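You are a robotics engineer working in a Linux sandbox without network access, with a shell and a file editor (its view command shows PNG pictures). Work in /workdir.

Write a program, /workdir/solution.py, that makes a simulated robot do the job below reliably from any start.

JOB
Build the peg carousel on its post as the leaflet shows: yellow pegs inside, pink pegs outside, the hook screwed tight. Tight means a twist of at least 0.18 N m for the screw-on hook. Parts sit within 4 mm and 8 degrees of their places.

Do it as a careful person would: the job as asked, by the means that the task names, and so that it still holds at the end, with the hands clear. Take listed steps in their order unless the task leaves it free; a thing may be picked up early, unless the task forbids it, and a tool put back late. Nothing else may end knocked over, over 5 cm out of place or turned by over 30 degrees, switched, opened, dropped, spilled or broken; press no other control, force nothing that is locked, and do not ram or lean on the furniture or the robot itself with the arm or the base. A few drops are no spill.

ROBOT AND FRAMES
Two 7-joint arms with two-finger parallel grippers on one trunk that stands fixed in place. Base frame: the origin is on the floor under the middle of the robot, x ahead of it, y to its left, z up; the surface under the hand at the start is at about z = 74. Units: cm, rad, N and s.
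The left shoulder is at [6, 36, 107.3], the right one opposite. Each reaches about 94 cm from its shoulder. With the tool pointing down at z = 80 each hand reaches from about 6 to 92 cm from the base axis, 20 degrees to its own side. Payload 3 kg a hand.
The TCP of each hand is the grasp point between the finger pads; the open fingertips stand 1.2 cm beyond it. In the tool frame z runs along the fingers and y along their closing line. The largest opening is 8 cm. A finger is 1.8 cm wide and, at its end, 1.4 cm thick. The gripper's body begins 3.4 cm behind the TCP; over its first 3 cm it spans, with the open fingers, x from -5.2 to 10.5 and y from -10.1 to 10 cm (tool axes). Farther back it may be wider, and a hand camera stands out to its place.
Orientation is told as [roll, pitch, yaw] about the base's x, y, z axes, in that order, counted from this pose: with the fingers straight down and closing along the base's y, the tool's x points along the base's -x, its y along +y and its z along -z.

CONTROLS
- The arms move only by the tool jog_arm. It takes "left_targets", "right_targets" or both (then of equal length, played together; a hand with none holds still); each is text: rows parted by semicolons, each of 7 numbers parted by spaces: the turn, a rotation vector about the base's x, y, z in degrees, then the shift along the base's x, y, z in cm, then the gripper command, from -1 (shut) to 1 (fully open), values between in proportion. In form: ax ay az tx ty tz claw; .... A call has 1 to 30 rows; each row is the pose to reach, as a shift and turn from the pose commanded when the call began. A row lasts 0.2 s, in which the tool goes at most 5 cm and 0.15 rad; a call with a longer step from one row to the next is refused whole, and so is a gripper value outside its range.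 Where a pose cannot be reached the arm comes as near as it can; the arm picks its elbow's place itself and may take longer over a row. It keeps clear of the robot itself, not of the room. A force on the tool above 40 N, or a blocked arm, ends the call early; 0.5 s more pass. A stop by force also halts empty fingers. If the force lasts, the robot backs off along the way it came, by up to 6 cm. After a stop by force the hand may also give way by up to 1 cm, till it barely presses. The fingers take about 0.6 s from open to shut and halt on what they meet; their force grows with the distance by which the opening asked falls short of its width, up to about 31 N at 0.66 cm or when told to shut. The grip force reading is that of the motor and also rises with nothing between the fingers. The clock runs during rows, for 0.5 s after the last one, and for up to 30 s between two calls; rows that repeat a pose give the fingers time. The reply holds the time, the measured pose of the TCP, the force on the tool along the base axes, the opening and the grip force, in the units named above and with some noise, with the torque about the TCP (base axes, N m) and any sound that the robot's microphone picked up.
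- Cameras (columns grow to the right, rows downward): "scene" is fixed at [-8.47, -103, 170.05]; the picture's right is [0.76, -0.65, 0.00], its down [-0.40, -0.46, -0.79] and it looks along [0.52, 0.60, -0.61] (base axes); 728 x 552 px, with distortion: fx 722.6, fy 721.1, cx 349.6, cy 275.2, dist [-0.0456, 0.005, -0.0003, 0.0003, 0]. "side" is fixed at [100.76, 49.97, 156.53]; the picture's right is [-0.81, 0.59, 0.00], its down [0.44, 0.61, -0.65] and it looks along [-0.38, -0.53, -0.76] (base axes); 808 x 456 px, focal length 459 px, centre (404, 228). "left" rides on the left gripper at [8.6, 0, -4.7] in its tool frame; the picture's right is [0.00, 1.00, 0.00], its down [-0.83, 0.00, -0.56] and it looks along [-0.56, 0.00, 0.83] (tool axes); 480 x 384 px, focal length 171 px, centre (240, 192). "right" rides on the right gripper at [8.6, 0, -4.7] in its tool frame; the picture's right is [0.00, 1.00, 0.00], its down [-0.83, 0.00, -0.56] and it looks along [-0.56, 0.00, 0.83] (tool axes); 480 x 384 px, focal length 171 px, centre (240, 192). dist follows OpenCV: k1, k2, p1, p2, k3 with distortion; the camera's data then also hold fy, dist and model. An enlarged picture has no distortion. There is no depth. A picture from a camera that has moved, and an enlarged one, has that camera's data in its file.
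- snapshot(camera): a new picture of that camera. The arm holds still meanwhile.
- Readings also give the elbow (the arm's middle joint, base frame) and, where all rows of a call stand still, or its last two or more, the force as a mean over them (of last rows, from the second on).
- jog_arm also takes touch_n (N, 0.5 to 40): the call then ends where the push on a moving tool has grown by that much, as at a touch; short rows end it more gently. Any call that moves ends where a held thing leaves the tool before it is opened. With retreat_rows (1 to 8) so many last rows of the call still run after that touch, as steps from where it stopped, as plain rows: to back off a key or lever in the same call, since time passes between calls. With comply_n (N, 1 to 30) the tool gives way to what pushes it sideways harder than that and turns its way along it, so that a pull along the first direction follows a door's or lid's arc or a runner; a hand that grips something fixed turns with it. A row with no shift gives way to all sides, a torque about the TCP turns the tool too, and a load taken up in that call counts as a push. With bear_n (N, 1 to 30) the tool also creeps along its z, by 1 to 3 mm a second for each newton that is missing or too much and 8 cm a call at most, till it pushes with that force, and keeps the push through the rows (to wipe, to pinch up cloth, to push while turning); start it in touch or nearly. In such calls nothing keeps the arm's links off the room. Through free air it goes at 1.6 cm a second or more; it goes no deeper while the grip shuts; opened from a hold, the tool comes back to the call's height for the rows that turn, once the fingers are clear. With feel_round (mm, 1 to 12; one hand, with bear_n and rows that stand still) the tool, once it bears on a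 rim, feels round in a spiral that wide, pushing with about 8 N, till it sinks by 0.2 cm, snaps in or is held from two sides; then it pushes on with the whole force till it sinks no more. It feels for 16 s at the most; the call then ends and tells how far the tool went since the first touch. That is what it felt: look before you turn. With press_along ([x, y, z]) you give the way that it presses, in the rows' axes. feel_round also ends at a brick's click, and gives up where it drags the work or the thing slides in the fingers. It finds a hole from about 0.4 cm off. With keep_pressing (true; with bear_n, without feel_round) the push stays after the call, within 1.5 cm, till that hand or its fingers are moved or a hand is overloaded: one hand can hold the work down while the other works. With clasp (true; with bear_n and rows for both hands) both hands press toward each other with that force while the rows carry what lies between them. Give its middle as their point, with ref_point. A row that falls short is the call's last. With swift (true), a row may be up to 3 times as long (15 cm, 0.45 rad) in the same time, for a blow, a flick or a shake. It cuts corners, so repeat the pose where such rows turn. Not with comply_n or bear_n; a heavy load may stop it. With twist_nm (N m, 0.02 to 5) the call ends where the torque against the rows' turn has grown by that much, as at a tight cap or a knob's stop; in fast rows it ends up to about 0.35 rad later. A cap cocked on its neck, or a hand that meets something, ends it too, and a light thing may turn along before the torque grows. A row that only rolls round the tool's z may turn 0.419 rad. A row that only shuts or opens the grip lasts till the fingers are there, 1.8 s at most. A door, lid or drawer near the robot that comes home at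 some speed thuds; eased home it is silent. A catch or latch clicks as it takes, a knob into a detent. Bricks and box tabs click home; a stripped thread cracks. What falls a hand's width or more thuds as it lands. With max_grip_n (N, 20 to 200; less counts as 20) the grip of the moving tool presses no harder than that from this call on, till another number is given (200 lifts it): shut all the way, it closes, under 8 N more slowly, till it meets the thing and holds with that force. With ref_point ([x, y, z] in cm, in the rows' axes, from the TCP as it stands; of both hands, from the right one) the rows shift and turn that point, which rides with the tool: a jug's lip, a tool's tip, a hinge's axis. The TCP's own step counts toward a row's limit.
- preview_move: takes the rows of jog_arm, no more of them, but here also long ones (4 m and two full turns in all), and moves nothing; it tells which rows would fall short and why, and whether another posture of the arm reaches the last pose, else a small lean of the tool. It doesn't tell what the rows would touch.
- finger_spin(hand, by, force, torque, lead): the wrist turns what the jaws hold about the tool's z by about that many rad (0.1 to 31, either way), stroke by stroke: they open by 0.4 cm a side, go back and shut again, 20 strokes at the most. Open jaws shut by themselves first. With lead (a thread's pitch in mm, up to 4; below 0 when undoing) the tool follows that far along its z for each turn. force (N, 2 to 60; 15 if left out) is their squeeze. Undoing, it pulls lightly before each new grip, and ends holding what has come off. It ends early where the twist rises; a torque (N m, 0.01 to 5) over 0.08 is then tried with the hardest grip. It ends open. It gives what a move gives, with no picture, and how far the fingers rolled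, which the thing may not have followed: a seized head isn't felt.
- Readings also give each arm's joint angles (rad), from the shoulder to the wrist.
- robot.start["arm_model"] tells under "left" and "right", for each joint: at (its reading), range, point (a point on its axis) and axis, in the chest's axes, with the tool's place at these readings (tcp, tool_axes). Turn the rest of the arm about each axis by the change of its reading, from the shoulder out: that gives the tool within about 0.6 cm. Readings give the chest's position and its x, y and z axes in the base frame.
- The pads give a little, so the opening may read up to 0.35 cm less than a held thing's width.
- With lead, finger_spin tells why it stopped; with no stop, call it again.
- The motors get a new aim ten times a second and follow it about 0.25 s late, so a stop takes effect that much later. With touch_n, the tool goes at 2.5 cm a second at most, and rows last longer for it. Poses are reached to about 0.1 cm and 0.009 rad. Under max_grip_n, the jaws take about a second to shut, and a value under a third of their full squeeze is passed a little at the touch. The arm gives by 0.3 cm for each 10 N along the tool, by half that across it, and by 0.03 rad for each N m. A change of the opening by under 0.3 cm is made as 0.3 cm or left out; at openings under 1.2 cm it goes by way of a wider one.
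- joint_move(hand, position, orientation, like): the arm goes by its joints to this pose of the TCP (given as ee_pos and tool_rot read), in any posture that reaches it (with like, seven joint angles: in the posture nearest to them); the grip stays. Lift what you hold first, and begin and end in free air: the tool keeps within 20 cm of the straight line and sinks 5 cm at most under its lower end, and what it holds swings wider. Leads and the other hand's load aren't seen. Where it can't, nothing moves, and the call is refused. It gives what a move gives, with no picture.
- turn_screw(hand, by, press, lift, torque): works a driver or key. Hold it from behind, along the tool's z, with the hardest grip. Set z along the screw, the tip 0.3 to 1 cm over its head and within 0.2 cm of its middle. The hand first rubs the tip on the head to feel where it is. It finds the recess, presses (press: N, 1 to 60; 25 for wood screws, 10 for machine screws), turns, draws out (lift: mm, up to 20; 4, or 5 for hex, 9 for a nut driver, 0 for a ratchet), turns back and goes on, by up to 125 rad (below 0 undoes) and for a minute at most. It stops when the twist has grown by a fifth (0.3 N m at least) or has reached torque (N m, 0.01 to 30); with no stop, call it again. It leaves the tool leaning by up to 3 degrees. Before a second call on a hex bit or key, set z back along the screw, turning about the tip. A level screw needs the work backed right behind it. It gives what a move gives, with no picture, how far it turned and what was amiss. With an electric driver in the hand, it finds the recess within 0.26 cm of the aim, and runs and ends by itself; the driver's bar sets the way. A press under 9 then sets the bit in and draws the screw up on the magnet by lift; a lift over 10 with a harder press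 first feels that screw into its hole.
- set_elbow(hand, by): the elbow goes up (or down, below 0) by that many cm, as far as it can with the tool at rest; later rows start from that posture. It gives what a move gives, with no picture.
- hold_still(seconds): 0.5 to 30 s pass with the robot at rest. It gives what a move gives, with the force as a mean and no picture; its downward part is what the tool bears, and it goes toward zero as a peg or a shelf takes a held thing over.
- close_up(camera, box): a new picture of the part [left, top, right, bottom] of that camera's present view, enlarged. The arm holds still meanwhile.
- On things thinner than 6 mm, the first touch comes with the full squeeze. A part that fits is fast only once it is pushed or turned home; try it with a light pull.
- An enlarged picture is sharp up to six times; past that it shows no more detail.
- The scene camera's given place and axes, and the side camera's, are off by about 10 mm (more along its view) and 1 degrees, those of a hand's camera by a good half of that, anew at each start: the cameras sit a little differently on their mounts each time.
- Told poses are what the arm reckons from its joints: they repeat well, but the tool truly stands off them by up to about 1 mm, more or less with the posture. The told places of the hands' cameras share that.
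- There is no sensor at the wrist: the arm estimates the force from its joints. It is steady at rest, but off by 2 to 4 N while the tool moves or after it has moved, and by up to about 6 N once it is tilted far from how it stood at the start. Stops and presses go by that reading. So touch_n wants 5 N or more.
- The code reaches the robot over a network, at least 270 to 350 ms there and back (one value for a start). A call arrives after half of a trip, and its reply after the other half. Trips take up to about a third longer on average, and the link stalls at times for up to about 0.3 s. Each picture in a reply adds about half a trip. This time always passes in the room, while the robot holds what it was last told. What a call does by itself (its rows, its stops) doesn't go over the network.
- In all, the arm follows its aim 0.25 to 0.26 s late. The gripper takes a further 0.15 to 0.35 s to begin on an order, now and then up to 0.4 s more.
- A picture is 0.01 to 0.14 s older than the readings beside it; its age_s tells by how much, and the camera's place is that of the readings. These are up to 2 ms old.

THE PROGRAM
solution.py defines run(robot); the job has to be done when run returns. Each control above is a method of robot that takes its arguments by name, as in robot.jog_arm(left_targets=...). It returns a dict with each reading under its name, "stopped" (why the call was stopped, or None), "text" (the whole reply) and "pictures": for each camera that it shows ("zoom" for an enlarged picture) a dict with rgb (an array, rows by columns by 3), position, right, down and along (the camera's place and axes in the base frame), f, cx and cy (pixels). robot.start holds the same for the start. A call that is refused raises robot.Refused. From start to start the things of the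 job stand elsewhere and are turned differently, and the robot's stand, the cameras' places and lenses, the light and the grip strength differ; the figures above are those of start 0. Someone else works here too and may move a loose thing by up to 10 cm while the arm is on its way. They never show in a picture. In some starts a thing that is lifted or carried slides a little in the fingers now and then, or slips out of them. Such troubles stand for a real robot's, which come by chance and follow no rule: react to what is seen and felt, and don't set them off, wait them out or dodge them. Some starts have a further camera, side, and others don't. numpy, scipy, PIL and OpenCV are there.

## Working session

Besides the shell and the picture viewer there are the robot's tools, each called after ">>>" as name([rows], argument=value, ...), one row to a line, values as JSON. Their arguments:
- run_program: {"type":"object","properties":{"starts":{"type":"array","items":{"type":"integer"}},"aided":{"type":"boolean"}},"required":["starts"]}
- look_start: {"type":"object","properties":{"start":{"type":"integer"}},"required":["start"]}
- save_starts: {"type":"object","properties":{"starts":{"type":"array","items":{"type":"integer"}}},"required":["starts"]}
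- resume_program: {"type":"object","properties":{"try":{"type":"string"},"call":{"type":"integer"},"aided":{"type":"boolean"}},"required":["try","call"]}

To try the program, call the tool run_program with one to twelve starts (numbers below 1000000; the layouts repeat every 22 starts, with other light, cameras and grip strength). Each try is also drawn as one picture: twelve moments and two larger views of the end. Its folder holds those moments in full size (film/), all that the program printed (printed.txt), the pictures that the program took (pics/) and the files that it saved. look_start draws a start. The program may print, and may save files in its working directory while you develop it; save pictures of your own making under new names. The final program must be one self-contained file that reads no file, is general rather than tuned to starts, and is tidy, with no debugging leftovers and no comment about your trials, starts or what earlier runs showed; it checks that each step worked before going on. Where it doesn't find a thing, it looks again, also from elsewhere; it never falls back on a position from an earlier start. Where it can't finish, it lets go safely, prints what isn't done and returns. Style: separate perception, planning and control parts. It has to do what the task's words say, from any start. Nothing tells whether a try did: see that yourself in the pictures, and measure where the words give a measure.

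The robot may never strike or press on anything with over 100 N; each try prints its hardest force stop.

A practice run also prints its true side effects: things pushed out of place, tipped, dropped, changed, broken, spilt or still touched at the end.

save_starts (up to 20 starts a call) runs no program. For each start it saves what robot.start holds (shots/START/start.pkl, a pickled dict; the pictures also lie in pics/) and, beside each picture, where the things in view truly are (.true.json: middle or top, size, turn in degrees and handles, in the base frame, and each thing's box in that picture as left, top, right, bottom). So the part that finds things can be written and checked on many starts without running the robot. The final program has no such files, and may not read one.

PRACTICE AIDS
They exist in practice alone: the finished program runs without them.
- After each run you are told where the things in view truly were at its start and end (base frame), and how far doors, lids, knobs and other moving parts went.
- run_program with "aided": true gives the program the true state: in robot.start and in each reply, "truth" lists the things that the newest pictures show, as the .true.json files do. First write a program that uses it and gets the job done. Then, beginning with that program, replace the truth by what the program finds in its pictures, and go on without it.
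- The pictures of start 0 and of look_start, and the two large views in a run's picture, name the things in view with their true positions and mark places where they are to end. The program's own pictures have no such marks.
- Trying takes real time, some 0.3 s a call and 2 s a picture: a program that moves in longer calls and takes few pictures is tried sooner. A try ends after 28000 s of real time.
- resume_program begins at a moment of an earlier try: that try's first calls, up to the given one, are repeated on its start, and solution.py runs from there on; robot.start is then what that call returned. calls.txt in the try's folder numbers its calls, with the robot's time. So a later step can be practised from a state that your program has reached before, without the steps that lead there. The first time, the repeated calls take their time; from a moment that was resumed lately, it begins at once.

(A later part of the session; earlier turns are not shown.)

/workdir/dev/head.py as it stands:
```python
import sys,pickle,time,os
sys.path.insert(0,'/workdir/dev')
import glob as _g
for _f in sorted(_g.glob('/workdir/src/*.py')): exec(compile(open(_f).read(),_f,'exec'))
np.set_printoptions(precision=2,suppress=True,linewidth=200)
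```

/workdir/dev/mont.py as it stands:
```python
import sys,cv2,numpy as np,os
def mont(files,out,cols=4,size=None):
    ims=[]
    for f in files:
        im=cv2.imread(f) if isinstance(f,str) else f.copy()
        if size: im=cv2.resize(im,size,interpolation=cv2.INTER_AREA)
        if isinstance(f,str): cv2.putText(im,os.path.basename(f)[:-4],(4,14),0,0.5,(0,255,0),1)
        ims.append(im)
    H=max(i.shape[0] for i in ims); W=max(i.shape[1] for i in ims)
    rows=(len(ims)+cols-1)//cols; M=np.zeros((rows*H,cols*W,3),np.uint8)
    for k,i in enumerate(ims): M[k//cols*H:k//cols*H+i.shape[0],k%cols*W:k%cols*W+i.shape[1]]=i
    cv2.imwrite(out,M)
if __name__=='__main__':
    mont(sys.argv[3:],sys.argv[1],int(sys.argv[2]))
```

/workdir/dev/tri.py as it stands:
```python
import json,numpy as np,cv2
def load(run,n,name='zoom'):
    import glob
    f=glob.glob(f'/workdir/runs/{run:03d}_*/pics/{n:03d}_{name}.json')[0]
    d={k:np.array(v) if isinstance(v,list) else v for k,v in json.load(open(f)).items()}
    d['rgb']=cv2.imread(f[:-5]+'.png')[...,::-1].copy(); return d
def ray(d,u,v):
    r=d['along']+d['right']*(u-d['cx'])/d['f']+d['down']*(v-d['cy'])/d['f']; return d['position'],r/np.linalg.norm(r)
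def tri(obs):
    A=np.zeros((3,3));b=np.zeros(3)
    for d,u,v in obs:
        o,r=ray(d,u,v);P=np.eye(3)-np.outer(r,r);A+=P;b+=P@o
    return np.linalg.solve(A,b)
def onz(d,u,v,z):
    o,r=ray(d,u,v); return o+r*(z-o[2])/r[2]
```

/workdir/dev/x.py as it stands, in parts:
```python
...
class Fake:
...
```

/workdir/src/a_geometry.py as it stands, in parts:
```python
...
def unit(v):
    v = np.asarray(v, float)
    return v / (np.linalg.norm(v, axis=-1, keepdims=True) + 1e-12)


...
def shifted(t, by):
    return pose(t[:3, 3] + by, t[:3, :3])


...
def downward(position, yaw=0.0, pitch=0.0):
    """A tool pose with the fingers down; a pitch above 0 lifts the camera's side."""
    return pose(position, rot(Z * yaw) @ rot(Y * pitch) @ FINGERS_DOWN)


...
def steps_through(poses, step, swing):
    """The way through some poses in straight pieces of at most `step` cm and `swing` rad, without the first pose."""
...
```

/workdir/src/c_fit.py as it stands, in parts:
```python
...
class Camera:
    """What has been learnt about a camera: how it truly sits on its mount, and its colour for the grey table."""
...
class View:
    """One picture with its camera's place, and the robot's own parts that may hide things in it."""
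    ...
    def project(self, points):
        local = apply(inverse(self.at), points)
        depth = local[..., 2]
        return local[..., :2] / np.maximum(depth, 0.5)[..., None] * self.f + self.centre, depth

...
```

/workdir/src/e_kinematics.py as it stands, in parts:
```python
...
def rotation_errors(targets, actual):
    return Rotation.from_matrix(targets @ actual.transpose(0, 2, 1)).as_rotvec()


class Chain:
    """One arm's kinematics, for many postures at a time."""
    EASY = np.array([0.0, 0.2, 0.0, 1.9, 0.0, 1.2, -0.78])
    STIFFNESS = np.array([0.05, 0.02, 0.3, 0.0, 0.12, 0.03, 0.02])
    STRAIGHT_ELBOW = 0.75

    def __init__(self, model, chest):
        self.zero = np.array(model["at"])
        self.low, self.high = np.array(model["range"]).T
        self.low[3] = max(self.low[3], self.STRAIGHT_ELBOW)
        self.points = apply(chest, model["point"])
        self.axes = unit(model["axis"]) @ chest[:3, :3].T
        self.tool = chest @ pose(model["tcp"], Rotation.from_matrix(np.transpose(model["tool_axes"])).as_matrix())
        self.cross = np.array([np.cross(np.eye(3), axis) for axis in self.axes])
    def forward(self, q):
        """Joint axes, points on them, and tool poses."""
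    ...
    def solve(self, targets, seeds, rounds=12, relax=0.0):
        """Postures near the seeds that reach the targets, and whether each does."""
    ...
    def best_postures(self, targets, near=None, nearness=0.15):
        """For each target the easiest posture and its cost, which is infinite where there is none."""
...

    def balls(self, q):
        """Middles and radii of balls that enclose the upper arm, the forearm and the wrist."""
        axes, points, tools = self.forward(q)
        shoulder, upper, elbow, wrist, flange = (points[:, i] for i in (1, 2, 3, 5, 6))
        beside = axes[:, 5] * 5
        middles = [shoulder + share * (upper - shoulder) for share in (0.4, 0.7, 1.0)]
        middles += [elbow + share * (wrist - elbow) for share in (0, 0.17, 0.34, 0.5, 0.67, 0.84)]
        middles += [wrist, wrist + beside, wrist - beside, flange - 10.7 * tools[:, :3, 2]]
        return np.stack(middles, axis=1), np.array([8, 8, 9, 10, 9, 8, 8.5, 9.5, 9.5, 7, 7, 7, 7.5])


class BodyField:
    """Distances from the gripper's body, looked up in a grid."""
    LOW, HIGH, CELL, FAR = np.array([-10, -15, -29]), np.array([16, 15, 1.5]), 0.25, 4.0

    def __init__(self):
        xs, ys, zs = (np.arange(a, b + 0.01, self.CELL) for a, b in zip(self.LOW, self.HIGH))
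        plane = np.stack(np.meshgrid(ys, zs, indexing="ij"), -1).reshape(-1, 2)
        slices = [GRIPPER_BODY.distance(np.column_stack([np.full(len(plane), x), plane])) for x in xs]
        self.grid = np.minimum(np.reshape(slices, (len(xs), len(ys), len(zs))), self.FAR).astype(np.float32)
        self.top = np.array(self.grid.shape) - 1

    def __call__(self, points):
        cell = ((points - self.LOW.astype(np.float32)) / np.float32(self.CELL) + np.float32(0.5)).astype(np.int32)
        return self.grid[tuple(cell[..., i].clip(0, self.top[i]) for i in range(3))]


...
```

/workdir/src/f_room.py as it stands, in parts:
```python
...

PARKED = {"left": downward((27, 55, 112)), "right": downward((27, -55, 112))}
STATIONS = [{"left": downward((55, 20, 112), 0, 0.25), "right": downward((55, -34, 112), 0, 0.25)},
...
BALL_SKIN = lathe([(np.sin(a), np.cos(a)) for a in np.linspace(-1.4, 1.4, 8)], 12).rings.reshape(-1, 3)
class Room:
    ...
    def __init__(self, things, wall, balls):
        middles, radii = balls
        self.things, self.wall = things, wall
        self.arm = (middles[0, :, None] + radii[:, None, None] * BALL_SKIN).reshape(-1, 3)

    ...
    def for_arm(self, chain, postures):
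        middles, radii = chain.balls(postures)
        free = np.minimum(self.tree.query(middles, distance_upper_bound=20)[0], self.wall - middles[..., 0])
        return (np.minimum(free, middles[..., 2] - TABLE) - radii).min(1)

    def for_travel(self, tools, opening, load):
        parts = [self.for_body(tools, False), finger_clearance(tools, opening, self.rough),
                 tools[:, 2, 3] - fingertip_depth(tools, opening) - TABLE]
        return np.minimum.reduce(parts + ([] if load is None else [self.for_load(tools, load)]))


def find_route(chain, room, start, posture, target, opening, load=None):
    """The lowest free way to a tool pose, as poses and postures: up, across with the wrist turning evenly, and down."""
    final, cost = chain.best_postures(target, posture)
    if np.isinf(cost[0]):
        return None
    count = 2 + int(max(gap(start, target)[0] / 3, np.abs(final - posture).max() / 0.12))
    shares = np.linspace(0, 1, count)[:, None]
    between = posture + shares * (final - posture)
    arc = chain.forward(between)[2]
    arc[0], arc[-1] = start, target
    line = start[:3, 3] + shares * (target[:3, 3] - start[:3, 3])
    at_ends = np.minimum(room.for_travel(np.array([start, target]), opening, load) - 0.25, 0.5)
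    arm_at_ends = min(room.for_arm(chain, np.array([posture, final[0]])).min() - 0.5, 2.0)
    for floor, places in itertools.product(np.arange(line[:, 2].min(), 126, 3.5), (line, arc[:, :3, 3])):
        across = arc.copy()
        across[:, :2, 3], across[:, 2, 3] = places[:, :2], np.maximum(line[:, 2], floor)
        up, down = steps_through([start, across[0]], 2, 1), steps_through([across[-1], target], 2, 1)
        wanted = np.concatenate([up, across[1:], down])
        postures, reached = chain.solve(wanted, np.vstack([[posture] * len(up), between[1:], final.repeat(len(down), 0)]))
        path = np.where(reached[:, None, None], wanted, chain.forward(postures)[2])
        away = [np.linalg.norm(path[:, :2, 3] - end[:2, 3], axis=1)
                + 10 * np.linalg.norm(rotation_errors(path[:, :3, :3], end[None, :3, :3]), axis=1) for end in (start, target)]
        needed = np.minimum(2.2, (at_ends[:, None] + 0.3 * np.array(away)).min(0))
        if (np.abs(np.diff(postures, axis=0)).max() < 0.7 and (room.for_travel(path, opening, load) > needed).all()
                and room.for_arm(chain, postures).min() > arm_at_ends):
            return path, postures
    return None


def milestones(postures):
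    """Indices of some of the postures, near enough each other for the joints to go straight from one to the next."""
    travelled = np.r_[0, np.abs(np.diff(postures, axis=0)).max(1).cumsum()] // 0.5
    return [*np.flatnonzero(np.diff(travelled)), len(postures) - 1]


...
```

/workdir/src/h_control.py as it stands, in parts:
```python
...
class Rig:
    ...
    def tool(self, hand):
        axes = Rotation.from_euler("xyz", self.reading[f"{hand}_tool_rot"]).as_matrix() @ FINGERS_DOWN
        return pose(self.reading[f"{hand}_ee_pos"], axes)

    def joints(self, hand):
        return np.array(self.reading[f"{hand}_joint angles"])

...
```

View /workdir/pics/m.png

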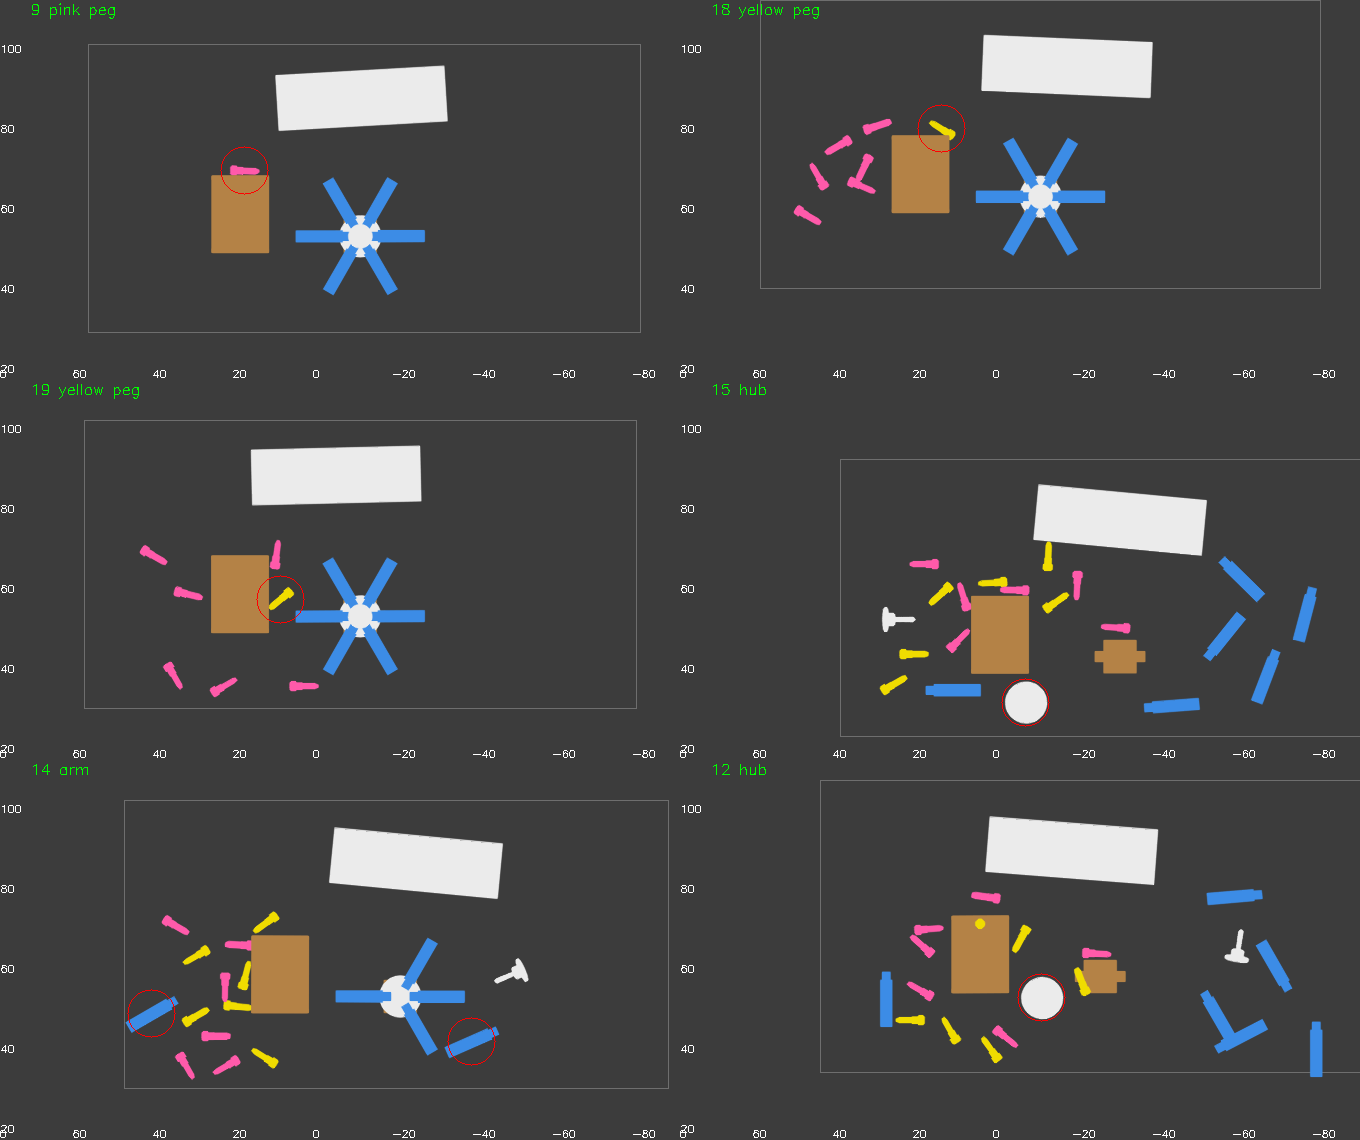

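```bash
cd /workdir; pkill -f plansim; cat /tmp/psB.txt | tail -1 | cut -c1-200; python3 - <<'E'
exec(open('/workdir/dev/x.py').read())
def balls(self,q):
    axes, points, tools = self.forward(q)
    shoulder, upper, elbow, wrist, flange = (points[:, i] for i in (1, 2, 3, 5, 6))
    fore,side=axes[:,4],axes[:,5]; fore=fore*np.sign(((wrist-elbow)*fore).sum(1))[:,None]
    B=[(wrist-fore*d+side*s,r,c) for d,s,r,c in ((0,0,5.7,0),(0,7.5,5.7,1),(0,-7.5,5.7,2),(10,8,4.5,1),(10,-8,4.5,2),(20,0,6,0),(28,0,6.2,0))]
    B+=[(elbow,6,0),(elbow+axes[:,3]*5.5,6,1),(elbow-axes[:,3]*5.5,6,2),(flange,5.5,0),(flange-tools[:,:3,2]*3,5.5,0),(tools[:,:3,3]-20.7*tools[:,:3,2],2,0)]
    return B
ims=[]
for n,cam in ((20,'scene'),(15,'side'),(0,'side'),(2,'scene')):
    f=Fake(n); rig=Rig(f)
    if cam not in f.start['pictures']: cam='scene'
    v=View(f.start['pictures'][cam],Camera()); im=v.rgb[...,::-1].copy()
    for h in HANDS:
        for m,r,c in balls(rig.chains[h],rig.joints(h)):
            p,d=v.project(m[0]); cv2.circle(im,tuple(p.astype(int)),int(r*v.f/max(d,5)),[(0,255,0),(0,0,255),(255,80,0)][c],1)
    ims.append(cv2.resize(im,(700,int(700*im.shape[0]/im.shape[1])))[:400])
ims=[np.pad(i,((0,400-len(i)),(0,0),(0,0))) for i in ims]
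mont(ims,'/workdir/pics/m.png',2)
ch=rig.chains['left']; a,p,t=ch.forward(rig.joints('left')); print(p[0],a[0],t[0,:3,3])
E
```

```text
21 undone ['3 x pink peg to mount', 'the last check'] picks 29 downs 11 overs 11 unreach 9 real 219 ['While winding up: there is no room to put the pink peg down.', 'the right hand has no free way.']
[[  5.98  35.99 107.3 ]
 [  5.98  35.99 107.3 ]
 [ -3.45  37.06 137.44]
 [  4.26  35.45 139.91]
 [ 42.36  27.97 133.98]
 [ 42.36  27.97 133.98]
 [ 50.98  26.34 123.26]] [[ 0.    0.   -1.  ]
 [ 0.11  0.99  0.  ]
 [ 0.3  -0.03 -0.95]
 [ 0.2   0.98  0.03]
 [-0.92  0.17  0.36]
 [ 0.19  0.98  0.  ]
 [ 0.   -0.    1.  ]] [ 50.95  26.35 113.26]
```

View /workdir/pics/m.png

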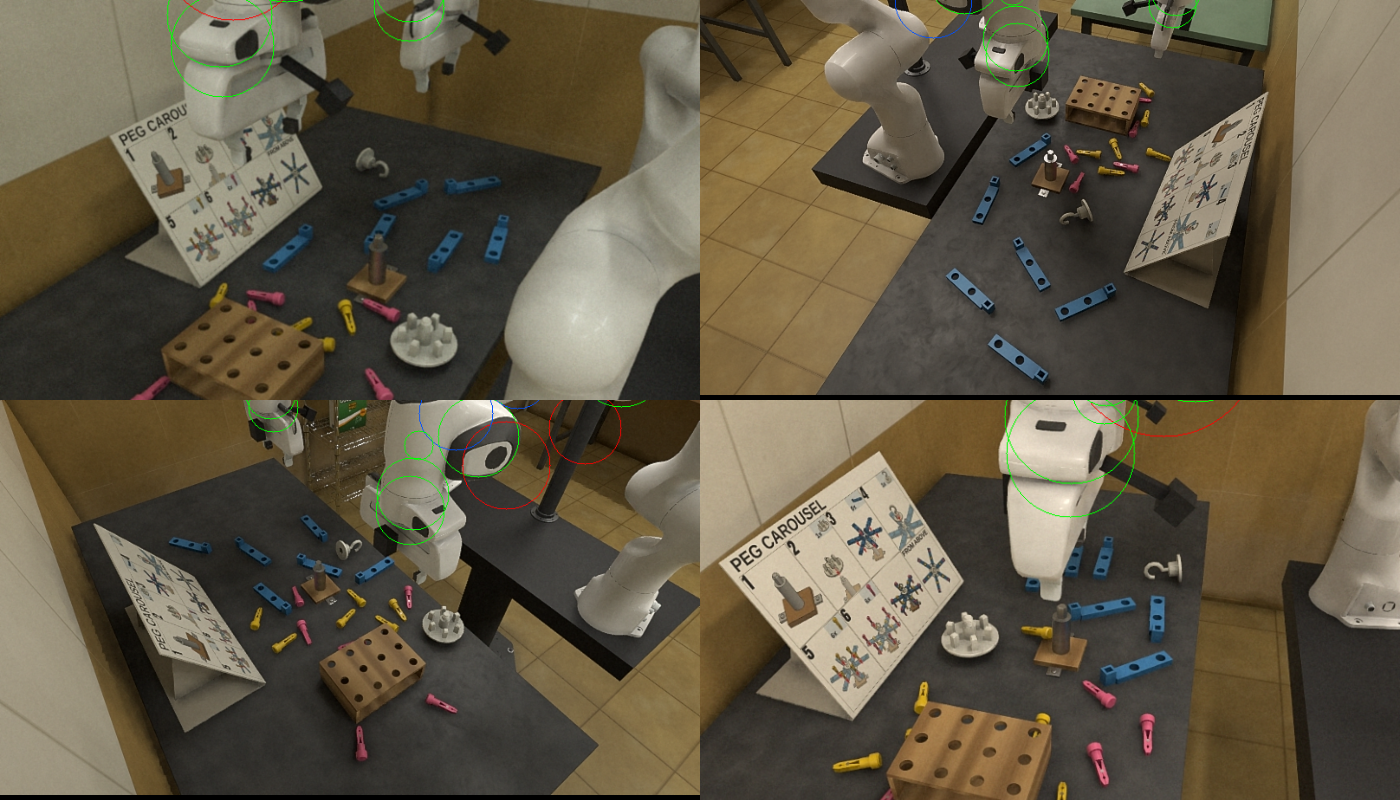

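```bash
cd /workdir; cp -r src backup/src_c; python3 - <<'E'
import re
p='src/e_kinematics.py'; s=open(p).read()
a=s.index('    def balls(self, q):'); b=s.index('class BodyField')
s=s[:a]+'''    def balls(self, q):
        """Middles and radii of balls that enclose the upper arm, the forearm and the wrist."""
        axes, points, tools = self.forward(q)
        shoulder, upper, elbow, wrist, flange = (points[:, i] for i in (1, 2, 3, 5, 6))
        middles = [shoulder + share * (upper - shoulder) for share in (0.4, 0.7, 1.0)] + [elbow]
        middles += [wrist + back * axes[:, 4] - aside * axes[:, 5] for back, aside, _ in self.FOREARM]
        middles += [flange - 10.7 * tools[:, :3, 2]]
        return np.stack(middles, axis=1), np.array([8, 8, 9, 10, *self.FOREARM[:, 2], 6.5])


'''+s[b:]
s=s.replace("    STRAIGHT_ELBOW = 0.75\n","""    STRAIGHT_ELBOW = 0.6
    FOREARM = np.array([(0, 0, 6.2), (0, 7.5, 6.2), (8, 8, 5.5), (15, 5.5, 6), (20, 1, 6.8), (26, 0, 7), (32, 0, 7.5)])
""")
open(p,'w').write(s)

p='src/f_room.py'; s=open(p).read()
s=s.replace('PARKED = {"left": downward((27, 55, 112)), "right": downward((27, -55, 112))}','PARKED = {"left": downward((20, 66, 112), 0.6), "right": downward((20, -66, 112), -0.6)}')
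s=s.replace("radii[:, None, None] * BALL_SKIN","(radii[:, None, None] + 2) * BALL_SKIN")
a=s.index('def find_route'); b=s.index('def milestones')
s=s[:a]+'''class Router:
    """Finds ways through a room for one hand, with its jaws at some opening and with the points of its load."""

    def __init__(self, chain, room, opening, load):
        self.chain, self.room, self.opening, self.load = chain, room, opening, load

    def clearance(self, tools):
        return self.room.for_travel(np.array(tools), self.opening, self.load)

    def route(self, start, posture, target):
        """Poses and postures that lead to the target: straight over the top, or else drawing back at either end."""
        final, cost = self.chain.best_postures(target, posture)
        if np.isinf(cost[0]):
            return None
        ends = [self.retreats(start, posture), self.retreats(target, final[0])]
        pairs = sorted(itertools.product(*ends), key=lambda pair: len(pair[0][0]) + len(pair[1][0]))
        for (out, out_postures), (back, back_postures) in pairs[:12]:
            over = self.over_the_top(out[-1], out_postures[-1], back[-1], back_postures[-1])
            if over:
                return (np.concatenate([out[1:], over[0], back[-2::-1]]),
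                        np.concatenate([out_postures[1:], over[1], back_postures[-2::-1]]))
        return None

    def retreats(self, tool, posture):
        """Straight ways from a pose on which the room gets no tighter, the first of no length."""
        homeward = unit((self.chain.points[0] - tool[:3, 3]) * (1, 1, 0))
        outward = Y * np.sign(self.chain.points[0, 1])
        found = [(tool[None], posture[None])]
        for shift in (-9 * tool[:3, 2], 14 * outward, 14 * homeward + 5 * Z, 22 * unit(outward - tool[:3, 2])):
            path = np.concatenate([[tool], steps_through([tool, shifted(tool, shift)], 2, 1)])
            postures, reached = self.chain.solve(path, [posture] * len(path))
            free = self.clearance(path), self.room.for_arm(self.chain, postures)
            if reached.all() and all(each.min() > min(each[0] - 0.2, 2) for each in free):
                found.append((path, postures))
        return found

    def over_the_top(self, start, posture, target, final):
        """The lowest free way that goes up, across with the wrist turning evenly, and down."""
        chain, room = self.chain, self.room
        count = 2 + int(max(gap(start, target)[0] / 3, np.abs(final - posture).max() / 0.12))
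        shares = np.linspace(0, 1, count)[:, None]
        between = posture + shares * (final - posture)
        arc = chain.forward(between)[2]
        arc[0], arc[-1] = start, target
        line = start[:3, 3] + shares * (target[:3, 3] - start[:3, 3])
        at_ends = np.minimum(self.clearance([start, target]) - 0.25, 0.5)
        arm_at_ends = min(room.for_arm(chain, np.array([posture, final])).min() - 0.5, 2.5)
        for floor, places in itertools.product(np.arange(line[:, 2].min(), 126, 3.5), (line, arc[:, :3, 3])):
            across = arc.copy()
            across[:, :2, 3], across[:, 2, 3] = places[:, :2], np.maximum(line[:, 2], floor)
            up, down = steps_through([start, across[0]], 2, 1), steps_through([across[-1], target], 2, 1)
            wanted = np.concatenate([up, across[1:], down])
            postures, reached = chain.solve(wanted, np.vstack([[posture] * len(up), between[1:], [final] * len(down)]))
            path = np.where(reached[:, None, None], wanted, chain.forward(postures)[2])
            away = [np.linalg.norm(path[:, :2, 3] - end[:2, 3], axis=1)
                    + 10 * np.linalg.norm(rotation_errors(path[:, :3, :3], end[None, :3, :3]), axis=1)
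                    for end in (start, target)]
            needed = np.minimum(2.2, (at_ends[:, None] + 0.3 * np.array(away)).min(0))
            if (np.abs(np.diff(postures, axis=0)).max() < 0.7 and room.for_arm(chain, postures).min() > arm_at_ends
                    and (self.clearance(path) > needed).all()):
                return path, postures
        return None


'''+s[b:]
open(p,'w').write(s)
E
python3 - <<'E'
exec(open('/workdir/dev/x.py').read())
rig=Rig(Fake(0))
for h in HANDS:
    ch=rig.chains[h]; q,c=ch.best_postures(PARKED[h]); m,r=ch.balls(q); print(h,q,c); print(m[0].round(0).tolist())
E
```

```text
left [[-0.97 -0.73 -0.14  2.6  -0.1   1.27 -0.44]] [0.07]
[[1.0, 29.0, 117.0], [-2.0, 24.0, 124.0], [-6.0, 19.0, 131.0], [-4.0, 24.0, 136.0], [16.0, 58.0, 133.0], [22.0, 55.0, 133.0], [19.0, 48.0, 135.0], [13.0, 43.0, 137.0], [7.0, 41.0, 139.0], [3.0, 37.0, 140.0], [0.0, 32.0, 142.0], [20.0, 66.0, 133.0]]
right [[-0.97 -0.73 -0.14  2.6  -0.1   1.27 -0.44]] [0.07]
[[1.0, -29.0, 117.0], [-2.0, -24.0, 124.0], [-6.0, -19.0, 131.0], [-4.0, -24.0, 136.0], [16.0, -58.0, 133.0], [9.0, -62.0, 133.0], [13.0, -69.0, 130.0], [18.0, -74.0, 128.0], [24.0, -75.0, 127.0], [28.0, -80.0, 125.0], [31.0, -85.0, 123.0], [20.0, -66.0, 133.0]]
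```

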